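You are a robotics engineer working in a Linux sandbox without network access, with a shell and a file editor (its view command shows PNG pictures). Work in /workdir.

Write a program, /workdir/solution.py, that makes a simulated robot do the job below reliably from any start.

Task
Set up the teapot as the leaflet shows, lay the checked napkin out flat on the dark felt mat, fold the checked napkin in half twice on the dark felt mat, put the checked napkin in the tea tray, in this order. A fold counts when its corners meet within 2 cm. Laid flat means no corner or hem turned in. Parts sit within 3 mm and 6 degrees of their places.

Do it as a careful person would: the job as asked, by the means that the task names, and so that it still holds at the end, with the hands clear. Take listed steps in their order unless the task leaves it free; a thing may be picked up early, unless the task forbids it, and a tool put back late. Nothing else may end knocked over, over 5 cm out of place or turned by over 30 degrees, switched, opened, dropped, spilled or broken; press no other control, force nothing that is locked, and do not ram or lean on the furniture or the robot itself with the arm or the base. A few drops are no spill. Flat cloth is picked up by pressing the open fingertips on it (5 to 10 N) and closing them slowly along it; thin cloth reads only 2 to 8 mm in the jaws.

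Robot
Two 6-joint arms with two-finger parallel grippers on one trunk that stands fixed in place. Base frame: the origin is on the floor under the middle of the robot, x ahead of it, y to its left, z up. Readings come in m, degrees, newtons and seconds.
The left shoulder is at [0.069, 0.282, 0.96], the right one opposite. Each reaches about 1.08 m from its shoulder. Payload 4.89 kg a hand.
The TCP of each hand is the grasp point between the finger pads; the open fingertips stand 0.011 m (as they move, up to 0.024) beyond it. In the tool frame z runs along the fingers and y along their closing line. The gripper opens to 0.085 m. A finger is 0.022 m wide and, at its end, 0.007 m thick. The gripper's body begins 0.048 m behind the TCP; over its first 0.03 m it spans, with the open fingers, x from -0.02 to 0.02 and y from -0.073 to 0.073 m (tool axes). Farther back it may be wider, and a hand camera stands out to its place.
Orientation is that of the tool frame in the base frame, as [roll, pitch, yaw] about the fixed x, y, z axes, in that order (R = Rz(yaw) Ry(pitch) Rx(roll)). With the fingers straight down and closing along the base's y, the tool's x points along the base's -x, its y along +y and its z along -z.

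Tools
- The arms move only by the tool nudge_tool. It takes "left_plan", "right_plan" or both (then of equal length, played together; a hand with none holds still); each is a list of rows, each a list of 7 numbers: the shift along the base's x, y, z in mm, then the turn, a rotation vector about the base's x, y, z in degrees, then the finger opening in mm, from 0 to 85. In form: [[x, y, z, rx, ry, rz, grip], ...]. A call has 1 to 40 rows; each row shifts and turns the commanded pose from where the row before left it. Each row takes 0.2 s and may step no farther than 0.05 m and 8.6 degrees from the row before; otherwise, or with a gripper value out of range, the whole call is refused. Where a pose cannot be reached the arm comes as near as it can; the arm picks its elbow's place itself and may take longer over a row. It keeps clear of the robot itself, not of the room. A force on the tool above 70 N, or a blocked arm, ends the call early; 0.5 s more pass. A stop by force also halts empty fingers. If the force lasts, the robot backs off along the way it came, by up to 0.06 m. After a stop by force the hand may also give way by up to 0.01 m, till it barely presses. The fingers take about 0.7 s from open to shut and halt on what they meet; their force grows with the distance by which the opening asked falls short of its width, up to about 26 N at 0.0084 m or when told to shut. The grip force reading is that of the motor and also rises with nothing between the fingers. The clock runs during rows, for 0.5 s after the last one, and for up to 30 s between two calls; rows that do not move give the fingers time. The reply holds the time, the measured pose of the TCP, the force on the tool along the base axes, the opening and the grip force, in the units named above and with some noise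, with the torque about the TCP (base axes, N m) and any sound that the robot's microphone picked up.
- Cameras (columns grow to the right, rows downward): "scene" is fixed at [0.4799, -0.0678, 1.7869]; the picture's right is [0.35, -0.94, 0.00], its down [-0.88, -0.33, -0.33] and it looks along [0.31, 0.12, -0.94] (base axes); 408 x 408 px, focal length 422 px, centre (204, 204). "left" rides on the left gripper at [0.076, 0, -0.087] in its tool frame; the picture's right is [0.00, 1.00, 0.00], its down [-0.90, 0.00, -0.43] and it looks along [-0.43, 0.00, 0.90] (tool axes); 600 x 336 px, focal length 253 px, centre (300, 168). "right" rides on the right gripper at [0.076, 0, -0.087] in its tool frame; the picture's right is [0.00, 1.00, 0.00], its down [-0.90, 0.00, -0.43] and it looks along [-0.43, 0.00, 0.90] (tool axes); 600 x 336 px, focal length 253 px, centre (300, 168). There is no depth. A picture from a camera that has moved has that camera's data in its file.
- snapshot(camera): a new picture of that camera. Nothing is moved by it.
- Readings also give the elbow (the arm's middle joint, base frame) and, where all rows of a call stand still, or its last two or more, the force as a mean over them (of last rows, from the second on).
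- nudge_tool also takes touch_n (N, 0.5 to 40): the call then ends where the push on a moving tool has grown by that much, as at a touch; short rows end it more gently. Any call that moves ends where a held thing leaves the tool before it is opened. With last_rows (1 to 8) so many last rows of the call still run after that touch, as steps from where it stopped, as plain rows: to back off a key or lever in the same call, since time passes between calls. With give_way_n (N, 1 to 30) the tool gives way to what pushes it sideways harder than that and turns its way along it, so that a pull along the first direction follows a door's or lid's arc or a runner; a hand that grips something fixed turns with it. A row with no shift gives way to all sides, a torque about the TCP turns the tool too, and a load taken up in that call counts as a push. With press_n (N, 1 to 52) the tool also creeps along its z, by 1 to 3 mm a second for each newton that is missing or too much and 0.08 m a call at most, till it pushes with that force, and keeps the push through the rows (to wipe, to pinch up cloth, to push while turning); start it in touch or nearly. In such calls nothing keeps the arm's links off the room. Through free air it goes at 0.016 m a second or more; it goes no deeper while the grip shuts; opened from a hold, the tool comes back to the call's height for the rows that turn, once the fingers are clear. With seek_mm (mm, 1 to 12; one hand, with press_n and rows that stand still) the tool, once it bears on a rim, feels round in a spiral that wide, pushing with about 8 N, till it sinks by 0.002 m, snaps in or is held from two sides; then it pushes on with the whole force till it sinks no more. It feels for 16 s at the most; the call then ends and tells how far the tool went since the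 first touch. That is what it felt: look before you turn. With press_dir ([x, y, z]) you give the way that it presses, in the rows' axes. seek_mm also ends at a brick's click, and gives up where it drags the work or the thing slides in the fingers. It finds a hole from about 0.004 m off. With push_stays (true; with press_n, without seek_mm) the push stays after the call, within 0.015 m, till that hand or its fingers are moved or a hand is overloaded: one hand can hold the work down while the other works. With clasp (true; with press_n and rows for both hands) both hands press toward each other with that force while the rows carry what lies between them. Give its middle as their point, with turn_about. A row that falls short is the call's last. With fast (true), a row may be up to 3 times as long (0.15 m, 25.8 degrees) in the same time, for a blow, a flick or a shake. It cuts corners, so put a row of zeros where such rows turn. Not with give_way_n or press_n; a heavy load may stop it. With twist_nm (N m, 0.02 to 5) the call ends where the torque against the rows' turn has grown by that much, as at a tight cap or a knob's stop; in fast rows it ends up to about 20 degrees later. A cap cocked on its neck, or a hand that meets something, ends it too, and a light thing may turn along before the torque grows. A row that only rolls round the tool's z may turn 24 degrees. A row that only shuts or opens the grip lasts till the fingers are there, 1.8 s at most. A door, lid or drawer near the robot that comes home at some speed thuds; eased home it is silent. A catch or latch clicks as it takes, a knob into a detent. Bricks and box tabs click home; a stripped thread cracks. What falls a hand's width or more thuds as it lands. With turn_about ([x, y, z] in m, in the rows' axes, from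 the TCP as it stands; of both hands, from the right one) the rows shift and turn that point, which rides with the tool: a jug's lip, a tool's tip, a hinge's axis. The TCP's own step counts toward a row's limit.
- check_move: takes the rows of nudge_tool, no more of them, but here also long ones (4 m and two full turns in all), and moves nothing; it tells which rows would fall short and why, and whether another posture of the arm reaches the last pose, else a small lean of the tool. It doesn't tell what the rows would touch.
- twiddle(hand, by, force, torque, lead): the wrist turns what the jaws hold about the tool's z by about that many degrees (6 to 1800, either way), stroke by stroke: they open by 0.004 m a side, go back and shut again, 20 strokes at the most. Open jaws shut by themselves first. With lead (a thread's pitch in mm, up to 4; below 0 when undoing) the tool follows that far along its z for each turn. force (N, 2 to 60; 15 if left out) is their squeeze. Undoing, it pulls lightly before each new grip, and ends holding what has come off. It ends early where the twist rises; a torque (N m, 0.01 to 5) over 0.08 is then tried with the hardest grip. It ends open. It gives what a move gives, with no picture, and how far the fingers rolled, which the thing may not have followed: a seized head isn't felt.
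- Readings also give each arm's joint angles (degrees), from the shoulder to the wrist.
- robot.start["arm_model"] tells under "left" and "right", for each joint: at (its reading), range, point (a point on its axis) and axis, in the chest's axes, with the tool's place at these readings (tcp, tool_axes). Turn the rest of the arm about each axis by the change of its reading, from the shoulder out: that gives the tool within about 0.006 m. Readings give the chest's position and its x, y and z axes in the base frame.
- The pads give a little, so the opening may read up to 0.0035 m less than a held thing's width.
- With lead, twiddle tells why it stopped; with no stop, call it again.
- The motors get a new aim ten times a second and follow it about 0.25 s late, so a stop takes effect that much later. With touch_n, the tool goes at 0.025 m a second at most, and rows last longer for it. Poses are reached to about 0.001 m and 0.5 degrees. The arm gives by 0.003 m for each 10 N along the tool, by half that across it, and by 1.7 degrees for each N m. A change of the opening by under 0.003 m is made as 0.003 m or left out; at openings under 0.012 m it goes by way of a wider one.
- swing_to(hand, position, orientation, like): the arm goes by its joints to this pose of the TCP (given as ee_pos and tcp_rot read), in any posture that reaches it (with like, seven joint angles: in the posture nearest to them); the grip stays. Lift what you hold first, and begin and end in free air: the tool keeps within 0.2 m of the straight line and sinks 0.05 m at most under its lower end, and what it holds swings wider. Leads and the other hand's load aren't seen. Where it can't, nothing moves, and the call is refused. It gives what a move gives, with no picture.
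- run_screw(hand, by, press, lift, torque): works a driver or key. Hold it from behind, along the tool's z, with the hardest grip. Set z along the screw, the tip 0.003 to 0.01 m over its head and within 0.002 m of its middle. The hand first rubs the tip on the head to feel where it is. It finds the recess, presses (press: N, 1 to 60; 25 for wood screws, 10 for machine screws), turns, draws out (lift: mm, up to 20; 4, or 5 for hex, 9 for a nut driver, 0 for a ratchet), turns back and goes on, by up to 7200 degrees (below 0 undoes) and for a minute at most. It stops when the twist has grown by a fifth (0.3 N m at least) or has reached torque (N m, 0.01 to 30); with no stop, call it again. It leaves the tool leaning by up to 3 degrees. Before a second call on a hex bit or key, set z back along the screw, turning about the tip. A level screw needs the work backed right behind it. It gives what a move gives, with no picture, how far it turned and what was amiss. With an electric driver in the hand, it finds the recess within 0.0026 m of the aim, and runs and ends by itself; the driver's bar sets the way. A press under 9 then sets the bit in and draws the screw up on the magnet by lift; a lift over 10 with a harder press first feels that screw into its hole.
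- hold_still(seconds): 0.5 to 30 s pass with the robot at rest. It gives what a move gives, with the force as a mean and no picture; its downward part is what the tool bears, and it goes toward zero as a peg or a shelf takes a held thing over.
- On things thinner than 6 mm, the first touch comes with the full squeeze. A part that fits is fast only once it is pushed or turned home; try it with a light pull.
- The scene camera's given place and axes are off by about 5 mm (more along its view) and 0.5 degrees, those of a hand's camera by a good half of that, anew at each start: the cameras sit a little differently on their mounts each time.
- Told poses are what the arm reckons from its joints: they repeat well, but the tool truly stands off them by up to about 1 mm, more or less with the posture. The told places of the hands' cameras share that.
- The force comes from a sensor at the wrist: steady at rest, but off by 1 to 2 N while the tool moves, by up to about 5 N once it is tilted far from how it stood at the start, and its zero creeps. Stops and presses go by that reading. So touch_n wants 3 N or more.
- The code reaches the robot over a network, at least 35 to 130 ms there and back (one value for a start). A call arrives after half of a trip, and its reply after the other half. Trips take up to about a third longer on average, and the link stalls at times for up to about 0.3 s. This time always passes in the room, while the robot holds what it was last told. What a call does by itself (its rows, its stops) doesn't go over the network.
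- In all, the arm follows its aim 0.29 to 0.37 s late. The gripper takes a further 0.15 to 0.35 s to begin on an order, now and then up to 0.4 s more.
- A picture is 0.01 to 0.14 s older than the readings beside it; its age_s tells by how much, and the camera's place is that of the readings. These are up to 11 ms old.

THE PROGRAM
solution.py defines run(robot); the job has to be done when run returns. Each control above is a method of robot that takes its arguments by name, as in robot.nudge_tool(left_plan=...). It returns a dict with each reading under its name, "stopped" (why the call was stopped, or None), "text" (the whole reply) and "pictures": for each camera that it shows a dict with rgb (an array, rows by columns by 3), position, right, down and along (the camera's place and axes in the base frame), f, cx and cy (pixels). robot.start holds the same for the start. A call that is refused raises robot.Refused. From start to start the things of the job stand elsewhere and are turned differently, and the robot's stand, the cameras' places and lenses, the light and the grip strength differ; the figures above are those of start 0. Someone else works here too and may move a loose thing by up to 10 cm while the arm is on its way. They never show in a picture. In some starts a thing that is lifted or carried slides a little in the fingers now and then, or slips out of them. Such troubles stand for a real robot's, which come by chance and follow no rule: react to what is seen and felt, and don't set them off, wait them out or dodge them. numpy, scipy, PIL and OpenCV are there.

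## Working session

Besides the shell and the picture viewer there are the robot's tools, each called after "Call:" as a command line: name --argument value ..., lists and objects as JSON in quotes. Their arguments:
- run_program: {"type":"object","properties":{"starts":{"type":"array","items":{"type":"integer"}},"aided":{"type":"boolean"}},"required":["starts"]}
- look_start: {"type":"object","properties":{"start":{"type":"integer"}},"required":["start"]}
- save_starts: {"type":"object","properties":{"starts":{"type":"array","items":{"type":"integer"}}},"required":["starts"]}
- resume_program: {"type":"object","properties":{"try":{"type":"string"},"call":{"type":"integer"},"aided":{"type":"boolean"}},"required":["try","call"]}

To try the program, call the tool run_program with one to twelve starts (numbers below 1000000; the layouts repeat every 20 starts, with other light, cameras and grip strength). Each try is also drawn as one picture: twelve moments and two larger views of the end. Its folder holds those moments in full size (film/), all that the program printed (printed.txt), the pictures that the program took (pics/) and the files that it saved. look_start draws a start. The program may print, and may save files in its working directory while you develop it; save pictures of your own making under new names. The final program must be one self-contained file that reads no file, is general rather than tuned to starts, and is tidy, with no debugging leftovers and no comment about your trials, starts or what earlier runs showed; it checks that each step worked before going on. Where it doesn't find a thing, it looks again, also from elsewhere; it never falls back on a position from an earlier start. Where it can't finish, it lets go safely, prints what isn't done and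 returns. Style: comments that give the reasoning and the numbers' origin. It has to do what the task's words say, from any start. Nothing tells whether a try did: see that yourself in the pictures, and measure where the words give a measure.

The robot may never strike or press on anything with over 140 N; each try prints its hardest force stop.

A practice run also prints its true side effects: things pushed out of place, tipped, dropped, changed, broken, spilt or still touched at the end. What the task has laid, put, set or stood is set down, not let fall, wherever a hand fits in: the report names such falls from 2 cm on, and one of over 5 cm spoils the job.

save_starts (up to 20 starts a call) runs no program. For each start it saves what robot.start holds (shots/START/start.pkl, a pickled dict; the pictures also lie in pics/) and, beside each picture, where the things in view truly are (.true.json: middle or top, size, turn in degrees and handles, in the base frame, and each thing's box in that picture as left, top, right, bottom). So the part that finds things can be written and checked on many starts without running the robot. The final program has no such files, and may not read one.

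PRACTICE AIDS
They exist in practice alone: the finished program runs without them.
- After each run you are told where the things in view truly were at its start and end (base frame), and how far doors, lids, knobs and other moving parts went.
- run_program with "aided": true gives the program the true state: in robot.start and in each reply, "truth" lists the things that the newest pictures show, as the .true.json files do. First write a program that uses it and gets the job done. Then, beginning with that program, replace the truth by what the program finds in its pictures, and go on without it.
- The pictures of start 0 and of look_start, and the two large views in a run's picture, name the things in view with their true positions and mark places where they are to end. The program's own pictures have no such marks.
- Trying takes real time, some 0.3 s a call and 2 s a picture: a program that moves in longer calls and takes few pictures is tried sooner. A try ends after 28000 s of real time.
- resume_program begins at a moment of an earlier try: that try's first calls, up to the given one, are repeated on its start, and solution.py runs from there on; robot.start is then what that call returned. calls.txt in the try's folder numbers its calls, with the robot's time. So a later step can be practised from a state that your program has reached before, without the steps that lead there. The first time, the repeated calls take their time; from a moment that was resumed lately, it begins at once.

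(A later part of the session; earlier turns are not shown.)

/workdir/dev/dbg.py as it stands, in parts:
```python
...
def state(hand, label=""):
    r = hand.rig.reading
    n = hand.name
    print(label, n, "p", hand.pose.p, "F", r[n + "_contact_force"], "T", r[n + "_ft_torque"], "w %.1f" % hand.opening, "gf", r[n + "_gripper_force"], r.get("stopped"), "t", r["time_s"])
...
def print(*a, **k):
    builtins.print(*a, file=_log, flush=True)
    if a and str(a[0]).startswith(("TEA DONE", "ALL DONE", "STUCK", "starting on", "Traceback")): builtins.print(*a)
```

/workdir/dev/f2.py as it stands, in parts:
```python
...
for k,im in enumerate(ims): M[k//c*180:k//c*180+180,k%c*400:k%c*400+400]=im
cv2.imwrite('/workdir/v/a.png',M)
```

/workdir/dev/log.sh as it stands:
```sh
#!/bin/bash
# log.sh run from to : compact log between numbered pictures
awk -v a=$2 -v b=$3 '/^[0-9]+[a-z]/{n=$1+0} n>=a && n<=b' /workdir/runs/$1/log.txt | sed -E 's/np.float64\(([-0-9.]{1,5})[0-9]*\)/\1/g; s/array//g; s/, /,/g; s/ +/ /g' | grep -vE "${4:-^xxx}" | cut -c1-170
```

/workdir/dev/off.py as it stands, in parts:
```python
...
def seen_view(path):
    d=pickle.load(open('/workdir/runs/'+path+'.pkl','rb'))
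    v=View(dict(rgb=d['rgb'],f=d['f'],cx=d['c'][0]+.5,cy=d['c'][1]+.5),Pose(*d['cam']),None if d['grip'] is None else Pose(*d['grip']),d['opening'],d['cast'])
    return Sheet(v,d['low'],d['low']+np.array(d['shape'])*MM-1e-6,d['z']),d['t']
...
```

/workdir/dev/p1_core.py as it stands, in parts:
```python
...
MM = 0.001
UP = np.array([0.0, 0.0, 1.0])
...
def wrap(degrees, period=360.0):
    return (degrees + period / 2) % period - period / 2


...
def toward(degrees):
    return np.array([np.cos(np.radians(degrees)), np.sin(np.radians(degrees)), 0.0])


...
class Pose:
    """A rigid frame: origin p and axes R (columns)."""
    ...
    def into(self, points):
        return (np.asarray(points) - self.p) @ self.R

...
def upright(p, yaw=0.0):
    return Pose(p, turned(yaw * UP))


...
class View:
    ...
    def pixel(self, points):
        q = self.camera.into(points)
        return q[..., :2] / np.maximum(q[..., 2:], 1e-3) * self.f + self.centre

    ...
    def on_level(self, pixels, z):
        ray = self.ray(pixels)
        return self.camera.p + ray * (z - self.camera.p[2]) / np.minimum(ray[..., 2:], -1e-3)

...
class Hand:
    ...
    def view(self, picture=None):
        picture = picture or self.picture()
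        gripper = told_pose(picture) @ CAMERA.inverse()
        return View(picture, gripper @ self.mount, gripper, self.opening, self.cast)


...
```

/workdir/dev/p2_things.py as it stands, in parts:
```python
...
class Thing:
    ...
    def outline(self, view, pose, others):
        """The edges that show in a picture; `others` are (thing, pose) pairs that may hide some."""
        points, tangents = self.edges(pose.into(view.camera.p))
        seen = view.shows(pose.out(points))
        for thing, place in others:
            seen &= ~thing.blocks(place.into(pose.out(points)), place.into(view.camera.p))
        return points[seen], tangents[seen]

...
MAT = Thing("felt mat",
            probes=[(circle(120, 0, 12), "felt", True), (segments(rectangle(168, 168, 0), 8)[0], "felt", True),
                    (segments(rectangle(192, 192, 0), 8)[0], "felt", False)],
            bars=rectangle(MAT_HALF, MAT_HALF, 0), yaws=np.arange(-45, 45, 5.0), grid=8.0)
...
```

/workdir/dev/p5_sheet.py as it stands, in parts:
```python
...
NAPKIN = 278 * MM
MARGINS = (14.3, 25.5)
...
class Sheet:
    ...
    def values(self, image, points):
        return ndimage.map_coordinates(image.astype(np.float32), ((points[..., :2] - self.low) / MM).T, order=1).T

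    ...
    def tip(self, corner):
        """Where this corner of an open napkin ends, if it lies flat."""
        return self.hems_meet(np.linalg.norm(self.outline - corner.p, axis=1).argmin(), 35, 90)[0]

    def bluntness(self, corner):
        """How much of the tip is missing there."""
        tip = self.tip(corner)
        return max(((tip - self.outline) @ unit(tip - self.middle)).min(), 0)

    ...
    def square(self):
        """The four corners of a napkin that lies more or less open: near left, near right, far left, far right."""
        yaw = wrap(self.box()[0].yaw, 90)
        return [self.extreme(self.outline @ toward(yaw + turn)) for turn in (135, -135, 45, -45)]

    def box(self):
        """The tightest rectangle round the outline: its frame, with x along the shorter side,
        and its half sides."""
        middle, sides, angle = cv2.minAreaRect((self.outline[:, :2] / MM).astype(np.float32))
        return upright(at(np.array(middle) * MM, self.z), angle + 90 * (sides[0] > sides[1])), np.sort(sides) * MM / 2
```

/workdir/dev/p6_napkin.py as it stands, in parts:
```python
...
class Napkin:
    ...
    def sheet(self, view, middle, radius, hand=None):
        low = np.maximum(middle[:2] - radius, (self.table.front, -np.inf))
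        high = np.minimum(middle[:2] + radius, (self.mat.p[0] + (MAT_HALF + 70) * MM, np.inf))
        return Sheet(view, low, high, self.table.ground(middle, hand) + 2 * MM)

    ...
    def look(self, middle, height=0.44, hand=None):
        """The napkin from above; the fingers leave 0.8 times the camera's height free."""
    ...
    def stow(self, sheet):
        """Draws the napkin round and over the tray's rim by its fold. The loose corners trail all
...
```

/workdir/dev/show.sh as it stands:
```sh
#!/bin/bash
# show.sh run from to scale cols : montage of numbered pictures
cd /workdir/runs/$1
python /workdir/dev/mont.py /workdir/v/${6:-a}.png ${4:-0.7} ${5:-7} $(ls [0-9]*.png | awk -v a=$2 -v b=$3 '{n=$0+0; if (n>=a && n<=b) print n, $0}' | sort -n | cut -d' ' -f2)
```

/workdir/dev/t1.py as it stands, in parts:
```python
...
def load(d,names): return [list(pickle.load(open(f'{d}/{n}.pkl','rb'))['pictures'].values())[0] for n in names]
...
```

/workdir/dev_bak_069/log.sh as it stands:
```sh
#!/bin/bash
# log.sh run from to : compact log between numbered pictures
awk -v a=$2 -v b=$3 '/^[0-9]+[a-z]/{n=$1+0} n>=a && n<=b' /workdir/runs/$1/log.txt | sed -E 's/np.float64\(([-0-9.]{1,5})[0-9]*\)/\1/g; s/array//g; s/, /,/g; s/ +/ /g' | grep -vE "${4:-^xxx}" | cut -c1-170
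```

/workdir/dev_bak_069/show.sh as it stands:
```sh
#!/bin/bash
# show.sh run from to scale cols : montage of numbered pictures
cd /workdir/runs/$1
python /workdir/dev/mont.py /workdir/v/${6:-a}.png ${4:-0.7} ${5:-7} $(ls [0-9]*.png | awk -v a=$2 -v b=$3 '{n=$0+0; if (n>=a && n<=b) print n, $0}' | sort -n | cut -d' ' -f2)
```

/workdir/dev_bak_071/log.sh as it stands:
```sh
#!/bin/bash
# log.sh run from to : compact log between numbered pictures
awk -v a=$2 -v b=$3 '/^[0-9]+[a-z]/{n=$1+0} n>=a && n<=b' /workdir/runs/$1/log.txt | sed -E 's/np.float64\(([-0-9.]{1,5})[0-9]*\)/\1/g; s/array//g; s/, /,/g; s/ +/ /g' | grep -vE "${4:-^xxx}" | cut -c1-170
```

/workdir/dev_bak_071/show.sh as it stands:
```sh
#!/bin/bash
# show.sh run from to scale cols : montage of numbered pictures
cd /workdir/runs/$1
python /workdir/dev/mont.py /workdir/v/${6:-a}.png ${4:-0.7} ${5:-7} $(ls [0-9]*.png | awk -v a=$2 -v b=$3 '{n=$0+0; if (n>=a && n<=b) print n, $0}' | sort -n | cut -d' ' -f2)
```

```bash
cd /workdir/runs; python - <<'EOF'
import glob,cv2,numpy as np
ims=[]
for s in [30,31,32,34,36,37,38,39,42,49]:
    for f in sorted(glob.glob(f'072_start{s}/*nip.png')+glob.glob(f'072_start{s}/*stow.png')):
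        im=cv2.imread(f)[20:250,70:330]; im=cv2.resize(im,None,fx=1.2,fy=1.2,interpolation=cv2.INTER_CUBIC)
        cv2.putText(im,f[9:-4],(3,14),0,0.5,(0,255,255),1); ims.append(im)
H,W=ims[0].shape[:2]; cols=6; rows=(len(ims)+cols-1)//cols
M=np.zeros((rows*H,cols*W,3),np.uint8)
for k,i in enumerate(ims): M[k//cols*H:k//cols*H+H,k%cols*W:k%cols*W+W]=i
cv2.imwrite('/workdir/v/a.png',M)
EOF
```

```text
(no output)
```

View /workdir/v/a.png

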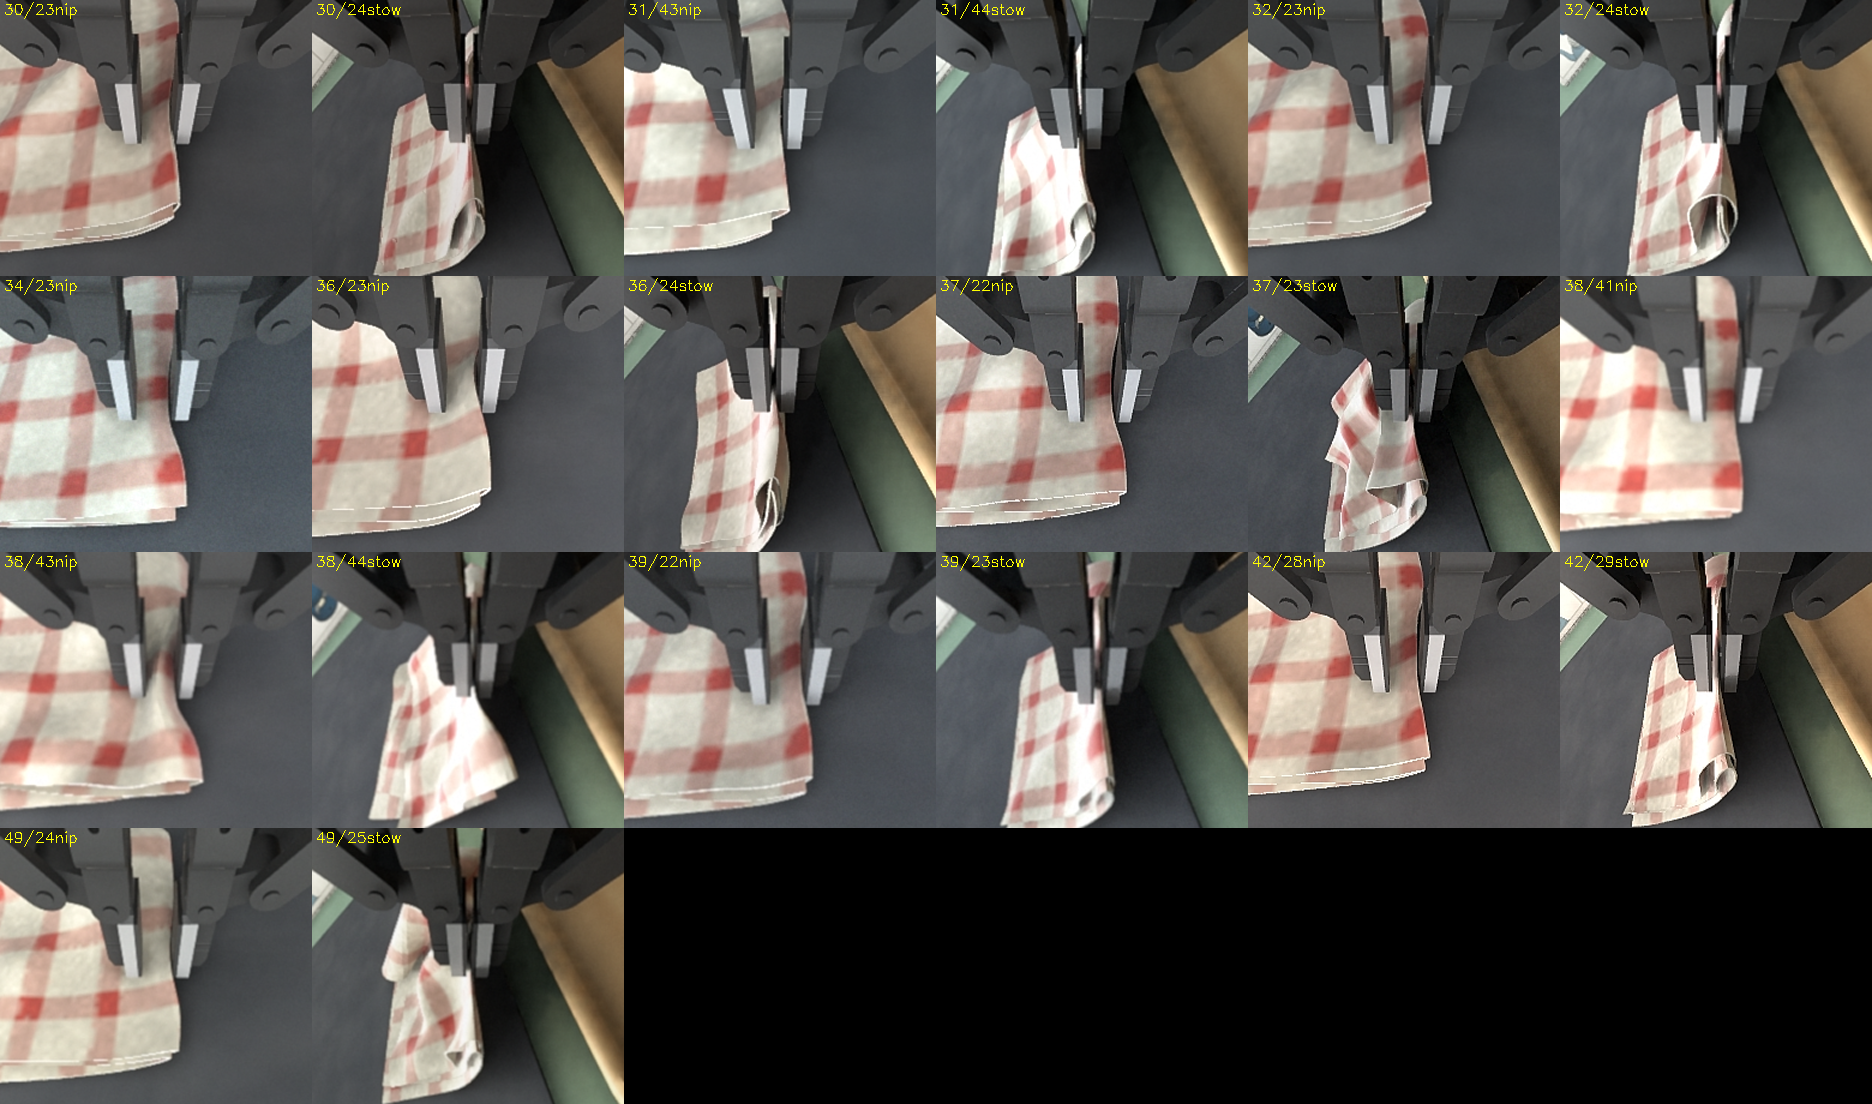

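```bash
cd /workdir/runs; for r in 073_start37 074_start38; do ls $r; head -3 $r/calls.txt; tail -3 $r/calls.txt; tail -8 $r/solution.py; done; grep -n "snapshot" 072_start37/calls.txt | tail -8;  grep -n "snapshot" 072_start38/calls.txt | tail -12; grep -n "snapshot" 072_start49/calls.txt | tail -6
```

```text
a.txt
b.txt
calls.txt
film
film.png
printed.txt
solution.py
1 2.5 s nudge_tool
2 2.6 s snapshot
3 6.7 s nudge_tool
3 6.7 s nudge_tool
4 17.3 s hold_still
5 27.9 s hold_still
def run(robot):
    open("a.txt","w").write("a")
    for _ in range(2): robot.hold_still(seconds=10)
    open("b.txt","w").write("b")
a.txt
b.txt
calls.txt
film
film.png
printed.txt
solution.py
1 2.3 s nudge_tool
2 2.3 s snapshot
3 6.2 s nudge_tool
3 6.2 s nudge_tool
4 16.7 s hold_still
5 27.3 s hold_still
def run(robot):
    open("a.txt","w").write("a")
    for _ in range(2): robot.hold_still(seconds=10)
    open("b.txt","w").write("b")
337:337 681.3 s snapshot
346:346 699.9 s snapshot
347:347 700.0 s snapshot
351:351 706.1 s snapshot
359:359 723.2 s snapshot
365:365 733.5 s snapshot
372:372 744.2 s snapshot
379:379 756.5 s snapshot
482:482 967.8 s snapshot
490:490 984.4 s snapshot
496:496 994.2 s snapshot
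505:505 1006.1 s snapshot
511:511 1016.6 s snapshot
518:518 1027.5 s snapshot
525:525 1039.4 s snapshot
530:530 1048.2 s snapshot
533:533 1052.0 s snapshot
551:551 1093.8 s snapshot
554:554 1098.6 s snapshot
557:557 1102.0 s snapshot
330:330 667.4 s snapshot
334:334 673.3 s snapshot
342:342 690.0 s snapshot
348:348 700.9 s snapshot
355:355 712.5 s snapshot
362:362 724.5 s snapshot
```

```bash
cd /workdir/dev; ./show.sh 072_start34 24 51 0.68 7; ./log.sh 072_start34 24 51 "close t" | cut -c1-150
```

```text
24look t 671.9 open 0.27 top 0.763 K [[905,-39,746],[906,-42,746],[894,-34,748],[900,-39,744]] near 9.0 all 15.0
shut [('left',1.1,14.8)]
shut [('left',5.1,3.5)]
lost stopped in row 4 (left hand): the held thing left the tool; the commanded pose is now the measured one [0.0,85.1]
starting on the napkin again: the napkin slipped
27look t 738.7 open 0.26 top 0.764 K [[905,-39,747],[903,-51,746],[896,-58,747],[900,-39,745]] near 10.0 all 21.0
shut [('left',1.5,24.6)]
shut [('left',2.1,19.6)]
30look t 800.8 open 0.19 top 0.787 K [[807,346,741],[782,267,744],[769,308,745],[796,353,741]] near 43.0 all 87.0
kite 0.116 0.064 0.0
starting on the napkin again: what was taken for a corner was none
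31look t 821.2 open 0.21 top 0.787 K [[807,347,741],[782,267,743],[769,305,745],[796,353,741]] near 40.0 all 87.0
shut [('left',7.6,5.1)]
33look t 872.3 open 0.29 top 0.784 K [[673,93,745],[825,219,743],[744,338,760],[766,180,741]] near 145.0 all 256.0
kite 0.254 0.06 0.609
starting on the napkin again: what was taken for a corner was none
34look t 893.2 open 0.31 top 0.781 K [[673,93,746],[825,220,743],[743,341,751],[766,180,741]] near 146.0 all 258.0
shut [('left',2.1,24.6)]
36look t 931.6 open 0.32 top 0.787 K [[800,228,741],[750,322,741],[759,202,753],[669,156,743]] near 106.0 all 185.0
kite 0.208 0.06 0.0
starting on the napkin again: what was taken for a corner was none
37look t 953.4 open 0.33 top 0.784 K [[802,228,741],[749,322,741],[759,203,752],[669,156,743]] near 108.0 all 184.0
shut [('left',2.1,24.1)]
39look t 995.8 open 0.39 top 0.785 K [[775,384,741],[698,139,741],[740,101,753],[756,210,740]] near 175.0 all 285.0
kite 0.24 0.06 0.0
starting on the napkin again: what was taken for a corner was none
40look t 1016.0 open 0.4 top 0.785 K [[772,388,741],[698,139,741],[740,101,753],[756,210,740]] near 179.0 all 289.0
shut [('left',1.5,25.0)]
shut [('left',1.5,24.4)]
shut [('left',11.6,21.8)]
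44look t 1099.3 open 0.29 top 0.787 K [[744,383,743],[717,144,765],[739,55,764],[754,196,741]] near 187.0 all 329.0
kite 0.279 0.045 0.0
STUCK TimeUp()
```

View /workdir/v/a.png

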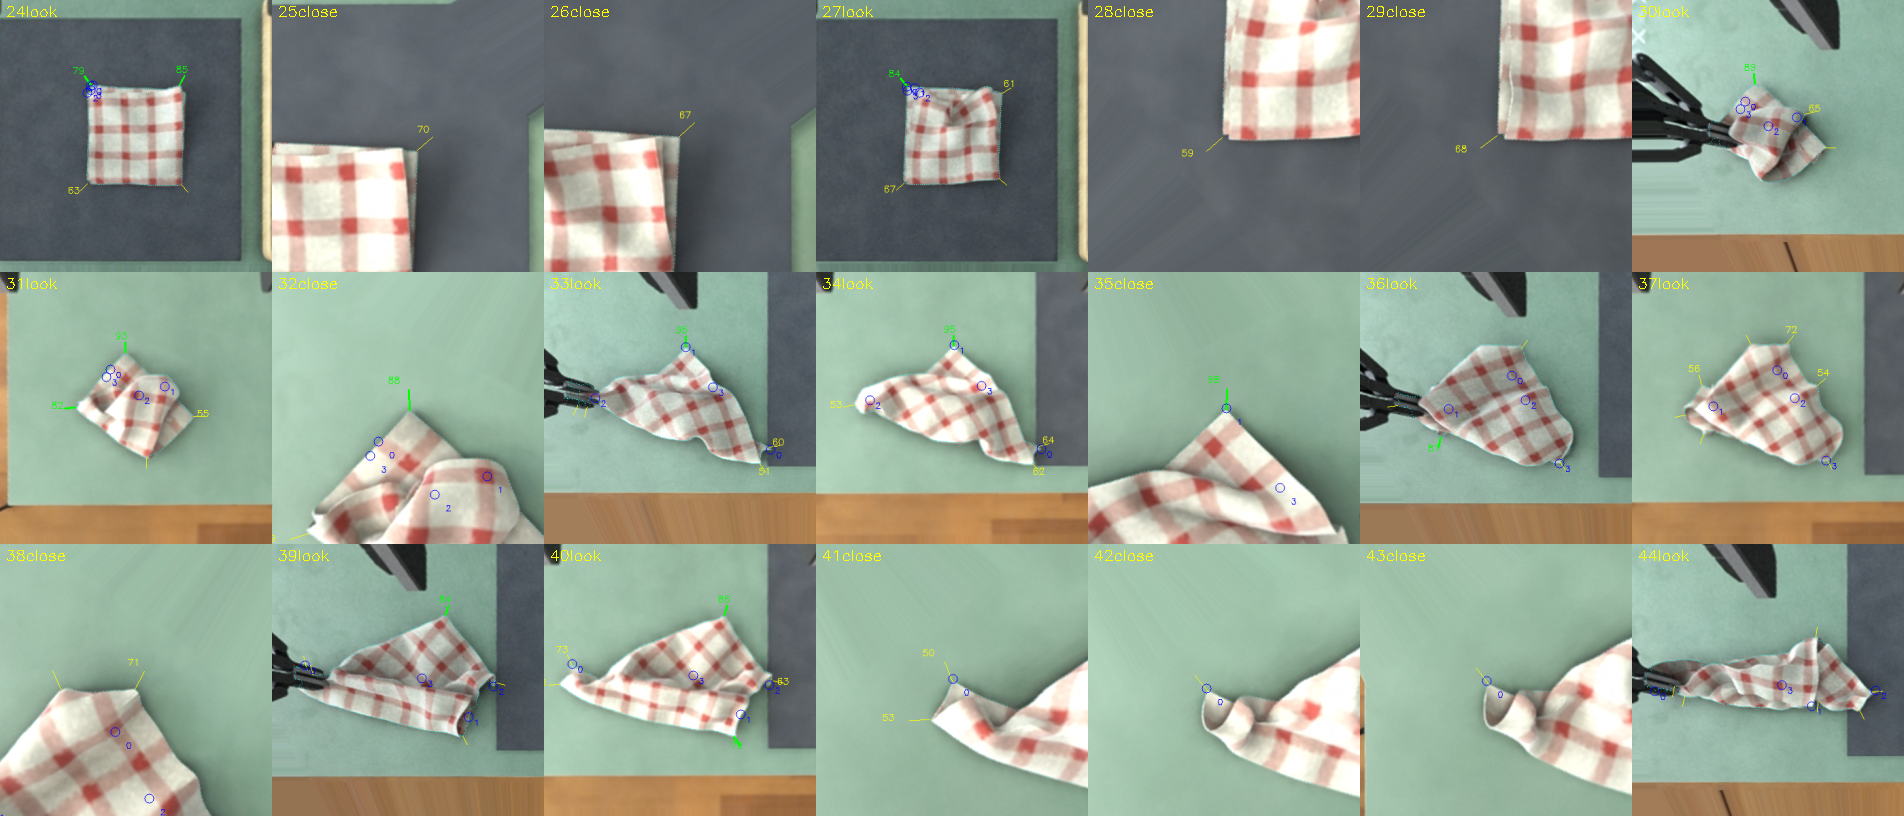

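```bash
cd /workdir/dev; cat > q3.py <<'EOF'
import sys,glob,pickle,numpy as np
from off import *
for run in sorted(glob.glob('/workdir/runs/072_start*')):
    st=pickle.load(open(run+'/state.pkl','rb')); mat=Pose(*st['place'][MAT.name])
    for f in sorted(glob.glob(run+'/*look.pkl')):
        p=f[len('/workdir/runs/'):-4]; sh,t=seen_view(p)
        if sh.found and sh.share>0.93:
            q=mat.into(sh.outline)/MM; K=mat.into(np.array(t['own_corners']))/MM
            c=sh.square(); ring=(np.array([c[k].p[:2] for k in (0,1,3,2)])/MM).astype(np.float32)
            gap=max(cv2.pointPolygonTest(ring,tuple(x),True) for x in sh.outline[::3,:2]/MM)
            print(p[9:],'share %.3f open %.2f top %d gap %d'%(sh.share,t['lies_open'],t['top_z']*1000-743,gap),'x',q[:,0].min().round(),q[:,0].max().round(),'y',q[:,1].min().round(),q[:,1].max().round(),'true',np.abs(K[:,:2]).max(0).round(),'kz',(np.array(t['own_corners'])[:,2]*1000-744).round(),'sc',[int(100*k.score) for k in c],'b',[int(sh.bluntness(k)/MM) for k in c])
EOF
python q3.py
```

```text
25/26look share 0.952 open 0.98 top 7 gap 10 x -171.0 124.0 y -127.0 165.0 true [170. 163.] kz [0. 4. 0. 0.] sc [96, 97, 95, 95] b [4, 0, 0, 1]
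25/27look share 0.955 open 0.98 top 6 gap 10 x -154.0 139.0 y -130.0 160.0 true [153. 158.] kz [0. 3. 0. 0.] sc [96, 96, 95, 95] b [3, 0, 0, 1]
25/28look share 0.960 open 0.98 top 6 gap 8 x -167.0 125.0 y -128.0 163.0 true [166. 161.] kz [0. 3. 0. 0.] sc [96, 97, 95, 95] b [4, 0, 0, 1]
25/29look share 0.957 open 0.98 top 7 gap 11 x -151.0 141.0 y -131.0 159.0 true [150. 158.] kz [0. 3. 0. 0.] sc [96, 97, 93, 93] b [4, 0, 0, 2]
25/30look share 0.963 open 0.98 top 6 gap 8 x -163.0 129.0 y -128.0 162.0 true [162. 160.] kz [0. 3. 0. 0.] sc [96, 96, 95, 95] b [4, 0, 0, 2]
25/31look share 0.959 open 0.99 top 7 gap 10 x -149.0 142.0 y -129.0 160.0 true [147. 158.] kz [0. 2. 0. 0.] sc [96, 97, 94, 93] b [3, 0, 0, 1]
25/32look share 0.959 open 0.99 top 7 gap 10 x -148.0 142.0 y -129.0 160.0 true [147. 158.] kz [0. 2. 0. 0.] sc [96, 97, 95, 95] b [4, 0, 0, 1]
30/12look share 0.971 open 0.99 top 8 gap 8 x -172.0 123.0 y -131.0 168.0 true [172. 167.] kz [0. 1. 7. 4.] sc [97, 96, 95, 93] b [0, 2, 0, 0]
30/13look share 0.971 open 0.99 top 5 gap 8 x -172.0 123.0 y -132.0 168.0 true [172. 167.] kz [0. 1. 4. 4.] sc [96, 96, 96, 91] b [0, 2, 0, 0]
31/25look share 0.961 open 0.98 top 13 gap 6 x -198.0 93.0 y -134.0 154.0 true [196. 153.] kz [ 0.  0.  0. 12.] sc [97, 96, 94, 91] b [1, 0, 0, 0]
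31/26look share 0.982 open 1.00 top 14 gap 5 x -171.0 121.0 y -130.0 156.0 true [169. 158.] kz [ 1.  0.  0. 13.] sc [95, 96, 95, 89] b [1, 0, 1, 2]
31/27look share 0.983 open 1.00 top 15 gap 5 x -185.0 108.0 y -118.0 169.0 true [183. 169.] kz [ 0.  0.  0. 14.] sc [95, 96, 95, 90] b [1, 1, 0, 1]
31/28look share 0.984 open 1.00 top 15 gap 5 x -169.0 121.0 y -121.0 163.0 true [166. 164.] kz [ 1.  0.  0. 14.] sc [95, 96, 95, 90] b [2, 1, 0, 2]
31/29look share 0.984 open 1.00 top 15 gap 6 x -185.0 107.0 y -108.0 178.0 true [182. 178.] kz [ 0.  0.  0. 14.] sc [96, 96, 95, 90] b [1, 0, 0, 3]
31/30look share 0.987 open 1.00 top 15 gap 4 x -167.0 120.0 y -118.0 163.0 true [165. 164.] kz [ 1.  0.  0. 14.] sc [95, 96, 94, 91] b [2, 0, 1, 3]
31/31look share 0.984 open 1.00 top 15 gap 4 x -182.0 105.0 y -106.0 175.0 true [180. 177.] kz [ 0.  0.  0. 14.] sc [95, 96, 94, 90] b [1, 1, 0, 4]
31/32look share 0.988 open 1.00 top 15 gap 4 x -164.0 120.0 y -118.0 162.0 true [160. 161.] kz [ 1.  0.  0. 14.] sc [95, 96, 93, 90] b [2, 0, 1, 5]
31/33look share 0.987 open 1.00 top 15 gap 4 x -178.0 106.0 y -104.0 177.0 true [174. 173.] kz [ 0.  0.  0. 14.] sc [96, 96, 94, 91] b [1, 1, 1, 3]
32/12look share 0.947 open 0.96 top 14 gap 21 x -143.0 159.0 y -132.0 166.0 true [150. 167.] kz [ 0.  2.  6. 12.] sc [96, 96, 90, 92] b [0, 0, 0, 0]
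32/13look share 0.971 open 0.99 top 17 gap 11 x -151.0 150.0 y -131.0 166.0 true [150. 167.] kz [ 0.  2.  6. 16.] sc [96, 96, 91, 0] b [0, 1, 0, 0]
32/14look share 0.970 open 0.99 top 14 gap 11 x -151.0 149.0 y -131.0 166.0 true [150. 167.] kz [ 0.  2.  3. 13.] sc [96, 96, 90, 92] b [0, 0, 0, 0]
34/12look share 0.970 open 1.00 top 8 gap 6 x -171.0 117.0 y -133.0 163.0 true [170. 163.] kz [4. 1. 0. 0.] sc [97, 97, 92, 96] b [0, 0, 1, 0]
34/13look share 0.970 open 1.00 top 7 gap 5 x -171.0 118.0 y -133.0 162.0 true [170. 163.] kz [3. 1. 0. 0.] sc [97, 97, 94, 94] b [0, 0, 2, 3]
36/13look share 0.987 open 1.00 top 6 gap 3 x -157.0 135.0 y -141.0 149.0 true [157. 146.] kz [2. 5. 0. 0.] sc [96, 96, 95, 96] b [2, 0, 1, 1]
36/14look share 0.989 open 1.00 top 6 gap 4 x -158.0 136.0 y -142.0 149.0 true [157. 146.] kz [2. 5. 0. 0.] sc [96, 96, 95, 95] b [2, 1, 1, 0]
37/12look share 0.973 open 0.99 top 9 gap 6 x -150.0 142.0 y -129.0 166.0 true [151. 167.] kz [0. 0. 4. 0.] sc [95, 96, 91, 88] b [0, 0, 1, 0]
37/13look share 0.972 open 0.99 top 9 gap 6 x -150.0 141.0 y -129.0 166.0 true [151. 167.] kz [0. 0. 2. 0.] sc [96, 96, 93, 92] b [0, 0, 4, 0]
38/25look share 0.966 open 0.99 top 15 gap 8 x -172.0 122.0 y -129.0 168.0 true [168. 169.] kz [ 3.  6. 10. 14.] sc [96, 95, 92, 90] b [0, 3, 0, 0]
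38/26look share 0.973 open 0.99 top 13 gap 10 x -190.0 106.0 y -144.0 152.0 true [187. 152.] kz [ 4.  6. 10. 12.] sc [96, 94, 93, 89] b [0, 3, 0, 0]
38/27look share 0.973 open 0.99 top 12 gap 11 x -178.0 121.0 y -145.0 153.0 true [175. 153.] kz [ 4.  6.  6. 11.] sc [96, 95, 94, 91] b [0, 2, 0, 0]
38/28look share 0.978 open 1.00 top 12 gap 10 x -196.0 103.0 y -160.0 137.0 true [193. 157.] kz [ 4.  4.  7. 11.] sc [96, 94, 91, 91] b [0, 3, 0, 0]
38/29look share 0.972 open 0.99 top 11 gap 12 x -177.0 119.0 y -160.0 135.0 true [173. 157.] kz [ 4.  6.  6. 10.] sc [96, 95, 92, 86] b [0, 2, 0, 0]
38/30look share 0.977 open 1.00 top 12 gap 10 x -194.0 102.0 y -175.0 119.0 true [191. 172.] kz [ 4.  4.  7. 11.] sc [96, 95, 92, 91] b [0, 3, 0, 0]
38/31look share 0.978 open 1.00 top 12 gap 11 x -177.0 119.0 y -166.0 127.0 true [174. 162.] kz [ 4.  5.  7. 11.] sc [96, 95, 93, 86] b [0, 3, 0, 0]
38/32look share 0.979 open 1.00 top 11 gap 10 x -178.0 119.0 y -166.0 128.0 true [174. 162.] kz [ 3.  5.  7. 10.] sc [96, 94, 93, 91] b [0, 3, 0, 0]
39/12look share 0.966 open 0.98 top 12 gap 7 x -174.0 121.0 y -133.0 168.0 true [174. 168.] kz [ 3.  9.  2. 11.] sc [96, 94, 93, 93] b [0, 4, 1, 0]
39/13look share 0.968 open 0.98 top 10 gap 9 x -174.0 124.0 y -134.0 167.0 true [174. 167.] kz [2. 9. 1. 8.] sc [97, 93, 95, 94] b [0, 4, 0, 0]
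42/14look share 0.940 open 0.97 top 16 gap 4 x -167.0 111.0 y -125.0 167.0 true [163. 167.] kz [ 4. 10.  5.  0.] sc [95, 93, 0, 91] b [0, 4, 0, 0]
42/15look share 0.937 open 0.96 top 17 gap 5 x -120.0 164.0 y -132.0 178.0 true [155. 179.] kz [ 4. 10.  3.  0.] sc [95, 90, 87, 87] b [0, 6, 0, 1]
42/16look share 0.972 open 1.00 top 11 gap 5 x -175.0 119.0 y -134.0 167.0 true [171. 166.] kz [ 4. 10.  5.  0.] sc [95, 93, 94, 91] b [0, 4, 6, 0]
42/17look share 0.976 open 1.00 top 11 gap 3 x -176.0 118.0 y -134.0 166.0 true [172. 166.] kz [ 3. 10.  4.  0.] sc [95, 93, 91, 93] b [0, 4, 8, 0]
42/18look share 0.976 open 1.00 top 11 gap 4 x -155.0 144.0 y -138.0 163.0 true [150. 163.] kz [ 4. 10.  4.  0.] sc [95, 93, 94, 93] b [0, 4, 5, 0]
42/19look share 0.977 open 1.00 top 11 gap 4 x -154.0 143.0 y -138.0 164.0 true [150. 163.] kz [ 3. 10.  3.  0.] sc [95, 93, 93, 91] b [0, 4, 4, 1]
44/13look share 0.955 open 0.98 top 12 gap 8 x -183.0 120.0 y -142.0 168.0 true [173. 167.] kz [ 2. 11.  4. 10.] sc [96, 0, 94, 93] b [0, 10, 0, 0]
44/14look share 0.962 open 0.99 top 12 gap 7 x -143.0 153.0 y -146.0 156.0 true [149. 154.] kz [ 1. 11.  3. 10.] sc [97, 0, 95, 94] b [0, 10, 0, 0]
44/15look share 0.964 open 0.99 top 12 gap 7 x -184.0 120.0 y -152.0 160.0 true [174. 158.] kz [ 1. 11.  3. 10.] sc [94, 0, 94, 93] b [0, 10, 0, 0]
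44/16look share 0.969 open 0.99 top 12 gap 6 x -144.0 154.0 y -157.0 146.0 true [150. 158.] kz [ 0. 11.  3. 10.] sc [95, 0, 96, 93] b [0, 10, 1, 0]
44/17look share 0.970 open 0.99 top 11 gap 6 x -146.0 154.0 y -157.0 147.0 true [151. 158.] kz [ 1. 10.  2.  8.] sc [97, 95, 95, 95] b [0, 3, 0, 0]
49/12look share 0.965 open 0.99 top 7 gap 7 x -172.0 121.0 y -128.0 167.0 true [170. 166.] kz [0. 1. 0. 0.] sc [96, 96, 95, 94] b [0, 1, 0, 0]
49/13look share 0.965 open 0.99 top 7 gap 6 x -172.0 121.0 y -129.0 167.0 true [170. 166.] kz [0. 1. 0. 0.] sc [96, 96, 95, 93] b [0, 1, 0, 0]
49/14look share 0.972 open 1.00 top 5 gap 6 x -159.0 138.0 y -131.0 168.0 true [157. 166.] kz [0. 1. 3. 0.] sc [97, 96, 95, 94] b [0, 1, 0, 0]
49/15look share 0.972 open 1.00 top 5 gap 6 x -159.0 138.0 y -132.0 168.0 true [157. 166.] kz [0. 1. 1. 0.] sc [97, 96, 95, 93] b [0, 1, 0, 0]
```

```bash
cd /workdir/dev; cat > q4.py <<'EOF'
import sys,glob,pickle,numpy as np,re
from off import *
P=NAPKIN/7
def stripes(sheet,origin,yaw):
    """origin: corner; axes yaw and yaw+90 point inward"""
    s=np.arange(10,86,1.5)*MM; w=np.outer(*[np.hanning(len(s))**0.5]*2)
    best=(0,)
    for turn in range(-12,13,2):
        fr=upright(origin,yaw+turn)
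        g=np.dstack([*np.meshgrid(s,s,indexing='ij'),np.zeros((len(s),)*2)])
        red=sheet.values(sheet.red,fr.out(g)); red=(red-(red*w).sum()/w.sum())*w
        wave=np.exp(2j*np.pi*s/P)
        c=np.array([red.sum(1)@wave,red.sum(0)@wave])/np.sqrt((red**2).sum())/len(s)
        if np.abs(c).sum()>best[0]: best=(np.abs(c).sum(),turn,np.angle(c)/2/np.pi*P%P,np.abs(c))
    return best
rows=[]
for p in pickle.load(open('quarters.pkl','rb')):
    run,n=p.split('/'); n=int(n[:-4])
    if run[:3] in('064',): continue
    sh,t=seen_view(p); K=np.array(t['own_corners']); D=np.linalg.norm(K[:,None]-K,axis=2).max()/MM
    D2=np.linalg.norm((K[:,None]-K)[...,:2],axis=2).max()/MM
    # last flat look
    flat=None
    for f in sorted(glob.glob('/workdir/runs/'+run+'/*look.pkl'),key=lambda f:-int(f.split('/')[-1][:-8])):
        if int(f.split('/')[-1][:-8])<n and pickle.load(open(f,'rb'))['t']['lies_open']>0.93: flat=f; break
    fs,ft=seen_view(flat[len('/workdir/runs/'):-4]); c=fs.square()[3]; fy=wrap(fs.box()[0].yaw,90)
    idx=np.linalg.norm(np.array(ft['own_corners'])-c.p,axis=1).argmin()
    m=stripes(fs,fs.tip(c),fy+90)[2]/MM   # from right hem (y), from far hem (-x)
    m=np.array([min(MARGINS,key=lambda a:abs(a-x)) for x in m]),m
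    fr=sh.box()[0]; yaw=wrap(fr.yaw,90); tray=K[0,0]<fr.p[0]
    out=yaw+(135 if tray else 45)
    near=sh.outline[(sh.outline@toward(out))>(sh.outline@toward(out)).max()-0.025]
    a,b=toward(out-45),toward(out+45)
    o=a*(near@a).max()+b*(near@b).max()+UP*sh.z
    sc,turn,ph,amp=stripes(sh,o,out+135)
    off=wrap(ph/MM-m[0]-12,P/MM)+12
    T=sh.view.on_level(sh.view.pixel(K[idx]),sh.z)
    tr=np.array([(o-T)@a,(o-T)@b])/MM
    h=sh.box()[1]*2000
    print(p.ljust(22),'T' if tray else 'M','D %2d %2d'%(D,D2),'m',m[1].round(),'off',off.round(),'true',tr.round(),'z',round(K[idx,2]*1000-744),'top' if K[idx,2]>=K[:,2].max()-0.0015 else '   ','turn',turn,'amp',amp.round(2),'hyp %d'%np.hypot(*np.maximum(off,0)),h.round())
EOF
python q4.py
```

```text
065_start0/102look     M D 22 16 m [26. 14.] off [5. 3.] true [ 6. 10.] z 16 top turn 0 amp [0.33 0.37] hyp 6 [142. 143.]
065_start0/106look     T D 23 17 m [26. 14.] off [4. 5.] true [10. 13.] z 20 top turn -2 amp [0.34 0.36] hyp 6 [141. 144.]
065_start10/84look     M D 26 24 m [14.  8.] off [7. 4.] true [2. 2.] z 22 top turn -4 amp [0.36 0.33] hyp 8 [139. 156.]
065_start10/87look     M D 25 23 m [14.  8.] off [5. 4.] true [0. 3.] z 21 top turn -4 amp [0.35 0.32] hyp 6 [140. 152.]
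065_start10/90look     M D 26 23 m [14.  8.] off [4. 5.] true [0. 3.] z 21 top turn -4 amp [0.35 0.32] hyp 6 [141. 151.]
065_start10/93look     M D 25 23 m [14.  8.] off [5. 5.] true [1. 3.] z 20 top turn -4 amp [0.35 0.32] hyp 6 [141. 149.]
065_start10/94look     M D 25 23 m [14.  8.] off [3. 4.] true [1. 4.] z 20 top turn -4 amp [0.36 0.33] hyp 5 [139. 148.]
065_start13/43look     M D 10 10 m [12. 13.] off [3. 5.] true [5. 9.] z 4 top turn 0 amp [0.36 0.35] hyp 5 [143. 145.]
065_start13/47look     T D  8  7 m [12. 13.] off [2. 2.] true [4. 4.] z 7 top turn 0 amp [0.34 0.34] hyp 2 [140. 143.]
065_start15/102look    M D 25 25 m [15. 12.] off [8. 1.] true [8. 3.] z 11     turn 2 amp [0.36 0.34] hyp 8 [146. 150.]
065_start15/106look    T D 22 22 m [15. 12.] off [3. 5.] true [4. 7.] z 9 top turn 0 amp [0.36 0.34] hyp 6 [145. 149.]
065_start2/46look      M D 16 14 m [13. 12.] off [8. 2.] true [8. 0.] z 11 top turn 0 amp [0.35 0.34] hyp 8 [144. 147.]
065_start2/50look      T D 22 19 m [13. 12.] off [14.  3.] true [18.  0.] z 14 top turn 0 amp [0.33 0.33] hyp 14 [144. 154.]
065_start4/47look      M D 12 11 m [14. 13.] off [5. 3.] true [5. 1.] z 9 top turn 0 amp [0.35 0.35] hyp 6 [142. 146.]
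065_start4/51look      T D 12 10 m [14. 13.] off [8. 3.] true [8. 3.] z 12 top turn 0 amp [0.35 0.35] hyp 8 [143. 149.]
069_start10/21look     M D 14 13 m [15. 11.] off [4. 8.] true [ 3. 13.] z 6     turn 2 amp [0.34 0.34] hyp 9 [143. 149.]
069_start10/24look     T D 18 16 m [15. 11.] off [13.  7.] true [15.  6.] z 15 top turn 0 amp [0.34 0.35] hyp 14 [150. 153.]
069_start11/26look     M D  9  9 m [14. 11.] off [6. 0.] true [ 5. -1.] z 5 top turn 0 amp [0.34 0.33] hyp 5 [142. 146.]
069_start11/28look     M D 10 10 m [14. 11.] off [7. 1.] true [7. 0.] z 4 top turn 0 amp [0.35 0.35] hyp 6 [144. 146.]
069_start14/27look     M D  8  8 m [12. 14.] off [3. 1.] true [7. 3.] z 2 top turn 0 amp [0.35 0.35] hyp 2 [143. 144.]
069_start14/30look     T D  6  6 m [12. 14.] off [ 3. -0.] true [5. 1.] z 6 top turn 0 amp [0.34 0.34] hyp 2 [141. 144.]
069_start16/33look     M D 22 22 m [21. 13.] off [-0.  6.] true [4. 9.] z 8 top turn 0 amp [0.34 0.37] hyp 5 [143. 145.]
069_start16/36look     T D 10 10 m [21. 13.] off [6. 4.] true [9. 4.] z 8 top turn 0 amp [0.35 0.36] hyp 7 [144. 145.]
069_start17/24look     M D 11 11 m [15.  9.] off [2. 7.] true [3. 8.] z 3 top turn 0 amp [0.36 0.35] hyp 7 [142. 149.]
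069_start17/27look     T D 11 10 m [15.  9.] off [7. 8.] true [7. 7.] z 10 top turn 0 amp [0.36 0.35] hyp 10 [146. 148.]
069_start18/30look     M D 33 33 m [14. 11.] off [11.  2.] true [14.  1.] z 4 top turn -2 amp [0.35 0.35] hyp 11 [143. 153.]
069_start18/32look     M D 32 32 m [14. 11.] off [14.  2.] true [18.  0.] z 3 top turn -2 amp [0.34 0.34] hyp 14 [143. 157.]
069_start18/34look     M D 33 33 m [14. 11.] off [16.  3.] true [20.  2.] z 2 top turn -2 amp [0.33 0.33] hyp 16 [143. 159.]
069_start18/35look     M D 33 33 m [14. 11.] off [15.  2.] true [19.  2.] z 2 top turn -2 amp [0.34 0.35] hyp 14 [143. 157.]
069_start5/21look      M D 21 13 m [21. 25.] off [2. 6.] true [-1.  9.] z 17 top turn 0 amp [0.36 0.34] hyp 6 [144. 146.]
069_start5/24look      T D 25 21 m [21. 25.] off [13.  7.] true [19.  6.] z 16 top turn -6 amp [0.35 0.29] hyp 15 [141. 146.]
069_start7/29look      M D 42 42 m [14. 16.] off [7. 3.] true [10.  2.] z 3 top turn -2 amp [0.35 0.36] hyp 7 [144. 149.]
069_start7/32look      T D 28 28 m [14. 16.] off [18.  5.] true [24.  0.] z 5 top turn -4 amp [0.3  0.32] hyp 18 [145. 160.]
069_start7/33look      T D 28 28 m [14. 16.] off [18.  5.] true [24.  0.] z 5 top turn -4 amp [0.31 0.32] hyp 18 [143. 159.]
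071_start0/24look      M D 10  9 m [16. 12.] off [6. 2.] true [ 7. -0.] z 4 top turn 0 amp [0.35 0.35] hyp 6 [147. 150.]
071_start0/27look      T D 13 13 m [16. 12.] off [5. 2.] true [8. 1.] z 7 top turn 0 amp [0.34 0.35] hyp 5 [144. 150.]
071_start21/44look     M D 14 14 m [25. 26.] off [ 7. 13.] true [ 7. 12.] z 5 top turn -2 amp [0.36 0.35] hyp 14 [143. 148.]
071_start21/46look     M D 14 14 m [25. 26.] off [11.  9.] true [10.  8.] z 5 top turn 0 amp [0.37 0.34] hyp 13 [143. 149.]
071_start21/48look     M D 15 15 m [25. 26.] off [11.  8.] true [12.  6.] z 4 top turn 0 amp [0.36 0.34] hyp 13 [142. 149.]
071_start21/50look     M D 21 21 m [25. 26.] off [11.  8.] true [12.  6.] z 4 top turn 0 amp [0.36 0.34] hyp 13 [142. 149.]
071_start21/52look     M D 21 21 m [25. 26.] off [12.  5.] true [14.  3.] z 4 top turn 0 amp [0.36 0.34] hyp 13 [142. 149.]
071_start21/53look     M D 21 21 m [25. 26.] off [12.  5.] true [14.  4.] z 4 top turn 0 amp [0.37 0.35] hyp 13 [141. 149.]
071_start23/23look     M D 14 14 m [14. 13.] off [7. 3.] true [5. 3.] z 9 top turn 2 amp [0.29 0.35] hyp 8 [144. 146.]
071_start23/25look     M D 15 15 m [14. 13.] off [8. 3.] true [7. 2.] z 7 top turn 2 amp [0.33 0.35] hyp 8 [144. 148.]
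071_start23/27look     M D 20 20 m [14. 13.] off [9. 3.] true [8. 1.] z 6 top turn 2 amp [0.33 0.35] hyp 9 [144. 146.]
071_start23/29look     M D 21 21 m [14. 13.] off [8. 3.] true [9. 2.] z 5 top turn 2 amp [0.35 0.35] hyp 8 [144. 145.]
071_start23/31look     M D 48 48 m [14. 13.] off [-2. -5.] true [41. -1.] z 7 top turn 8 amp [0.24 0.32] hyp 0 [158. 161.]
071_start23/32look     M D 48 48 m [14. 13.] off [-2. -6.] true [39. -1.] z 7 top turn 8 amp [0.23 0.34] hyp 0 [159. 160.]
071_start23/53look     M D 18 14 m [24. 27.] off [ 5. 12.] true [-1. 12.] z 11 top turn 0 amp [0.36 0.34] hyp 13 [142. 148.]
071_start23/56look     T D 15 11 m [24. 27.] off [5. 9.] true [ 1. 10.] z 13 top turn 0 amp [0.35 0.36] hyp 10 [143. 147.]
071_start26/38look     M D 15 15 m [12. 11.] off [8. 8.] true [4. 6.] z 11 top turn 0 amp [0.33 0.34] hyp 11 [146. 150.]
071_start26/40look     M D 15 15 m [12. 11.] off [9. 7.] true [6. 6.] z 9 top turn 0 amp [0.33 0.35] hyp 11 [148. 150.]
071_start26/42look     M D 18 18 m [12. 11.] off [6. 9.] true [4. 7.] z 9 top turn -2 amp [0.3  0.35] hyp 10 [145. 150.]
071_start26/44look     M D 22 22 m [12. 11.] off [ 5. 10.] true [5. 6.] z 9 top turn -2 amp [0.33 0.35] hyp 11 [145. 150.]
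071_start27/23look     M D 18 18 m [11. 15.] off [7. 8.] true [5. 9.] z 10 top turn 0 amp [0.35 0.35] hyp 10 [145. 151.]
071_start27/26look     T D 18 18 m [11. 15.] off [10.  7.] true [11.  7.] z 13 top turn 2 amp [0.35 0.35] hyp 12 [148. 152.]
071_start29/22look     M D 14 13 m [22. 25.] off [ 8. 13.] true [ 7. 13.] z 5 top turn 0 amp [0.35 0.36] hyp 15 [147. 152.]
071_start29/25look     T D 10 10 m [22. 25.] off [ 8. 11.] true [ 7. 10.] z 7 top turn 0 amp [0.35 0.36] hyp 13 [146. 147.]
071_start33/26look     M D 14 14 m [16. 11.] off [ 4. 12.] true [ 7. 12.] z 3 top turn -2 amp [0.36 0.35] hyp 12 [146. 151.]
071_start33/28look     M D 14 14 m [16. 11.] off [ 5. 12.] true [ 7. 12.] z 3 top turn -2 amp [0.36 0.35] hyp 12 [147. 150.]
071_start33/30look     M D 18 18 m [16. 11.] off [ 6. 10.] true [ 8. 11.] z 3 top turn -2 amp [0.36 0.35] hyp 12 [146. 150.]
071_start33/32look     M D 20 20 m [16. 11.] off [ 5. 10.] true [ 8. 12.] z 3 top turn -2 amp [0.36 0.35] hyp 11 [144. 150.]
071_start33/34look     M D 24 24 m [16. 11.] off [13.  6.] true [19.  6.] z 2 top turn 0 amp [0.34 0.34] hyp 14 [145. 147.]
071_start33/35look     M D 24 24 m [16. 11.] off [12.  7.] true [20.  7.] z 2 top turn 2 amp [0.34 0.36] hyp 13 [142. 147.]
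071_start35/35look     M D 19 18 m [19.  7.] off [ 5. 10.] true [11. 17.] z 4 top turn -2 amp [0.34 0.36] hyp 11 [146. 147.]
071_start35/37look     M D 18 17 m [19.  7.] off [10.  8.] true [15. 14.] z 4 top turn 0 amp [0.35 0.36] hyp 12 [146. 151.]
071_start35/39look     M D 20 19 m [19.  7.] off [11.  7.] true [16. 13.] z 4     turn 0 amp [0.35 0.35] hyp 13 [146. 152.]
071_start35/41look     M D 24 23 m [19.  7.] off [11.  8.] true [16. 13.] z 4     turn 0 amp [0.35 0.36] hyp 12 [147. 149.]
071_start35/43look     M D 29 28 m [19.  7.] off [17.  7.] true [28.  6.] z 4     turn -8 amp [0.29 0.32] hyp 18 [140. 160.]
071_start35/44look     M D 29 28 m [19.  7.] off [16.  7.] true [29.  6.] z 4     turn -8 amp [0.28 0.34] hyp 17 [139. 161.]
072_start30/22look     M D 13 13 m [15.  8.] off [5. 6.] true [4. 6.] z 7 top turn 0 amp [0.35 0.35] hyp 7 [144. 148.]
072_start30/25look     T D  9  9 m [15.  8.] off [3. 5.] true [3. 6.] z 11 top turn 0 amp [0.35 0.35] hyp 6 [144. 145.]
072_start31/42look     M D 16 16 m [23. 18.] off [10. 11.] true [15. 10.] z 5 top turn 0 amp [0.36 0.36] hyp 14 [141. 149.]
072_start32/22look     M D 33 33 m [15.  5.] off [5. 6.] true [4. 4.] z 9 top turn 0 amp [0.36 0.34] hyp 7 [143. 144.]
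072_start32/25look     T D  9  5 m [15.  5.] off [5. 3.] true [4. 3.] z 11 top turn 0 amp [0.35 0.35] hyp 5 [141. 144.]
072_start34/22look     M D  9  9 m [16. 14.] off [4. 1.] true [ 7. -0.] z 4 top turn 0 amp [0.35 0.35] hyp 4 [142. 147.]
072_start34/24look     M D 14 14 m [16. 14.] off [10.  1.] true [12. -0.] z 4 top turn 0 amp [0.36 0.36] hyp 10 [144. 147.]
072_start34/27look     M D 21 21 m [16. 14.] off [ 1. 18.] true [ 9. 20.] z 3 top turn -12 amp [0.29 0.33] hyp 18 [141. 146.]
072_start36/22look     M D 16 15 m [25. 27.] off [ 4. 15.] true [ 3. 17.] z 6 top turn -2 amp [0.35 0.35] hyp 15 [143. 155.]
072_start36/25look     T D 12 11 m [25. 27.] off [ 5. 11.] true [ 5. 11.] z 8 top turn 0 amp [0.35 0.35] hyp 12 [144. 150.]
072_start37/21look     M D 11 10 m [14. 11.] off [4. 8.] true [4. 6.] z 8 top turn 0 amp [0.35 0.35] hyp 8 [143. 150.]
072_start37/24look     T D 21 21 m [14. 11.] off [14. 11.] true [18.  5.] z 9 top turn -6 amp [0.33 0.27] hyp 17 [139. 145.]
072_start38/40look     M D 18 18 m [14. 13.] off [ 3. 14.] true [ 1. 13.] z 12 top turn -4 amp [0.35 0.35] hyp 13 [145. 154.]
072_start38/42look     M D 19 19 m [14. 13.] off [ 4. 13.] true [ 1. 12.] z 12 top turn -4 amp [0.35 0.35] hyp 13 [143. 154.]
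072_start38/45look     T D 58 56 m [14. 13.] off [ 2. -0.] true [47.  1.] z 17 top turn 0 amp [0.31 0.31] hyp 1 [152. 160.]
072_start38/46look     T D 58 56 m [14. 13.] off [ 3. 26.] true [47. -8.] z 17 top turn 2 amp [0.3  0.34] hyp 26 [150. 161.]
072_start39/21look     M D 13 13 m [13. 12.] off [4. 9.] true [ 3. 11.] z 9 top turn 0 amp [0.36 0.36] hyp 10 [142. 152.]
072_start39/24look     T D 12 12 m [13. 12.] off [3. 7.] true [1. 9.] z 11 top turn 0 amp [0.35 0.35] hyp 8 [144. 147.]
072_start42/27look     M D 13  8 m [15. 13.] off [5. 7.] true [1. 7.] z 11 top turn 0 amp [0.35 0.35] hyp 8 [142. 147.]
072_start42/30look     T D 12  7 m [15. 13.] off [4. 5.] true [3. 6.] z 14 top turn 0 amp [0.35 0.35] hyp 6 [143. 144.]
072_start49/23look     M D 12 11 m [23. 20.] off [ 6. 11.] true [ 5. 12.] z 4 top turn -2 amp [0.36 0.36] hyp 12 [145. 145.]
072_start49/26look     T D 15 14 m [23. 20.] off [13. 11.] true [13. 10.] z 7     turn -4 amp [0.34 0.32] hyp 16 [139. 145.]
```

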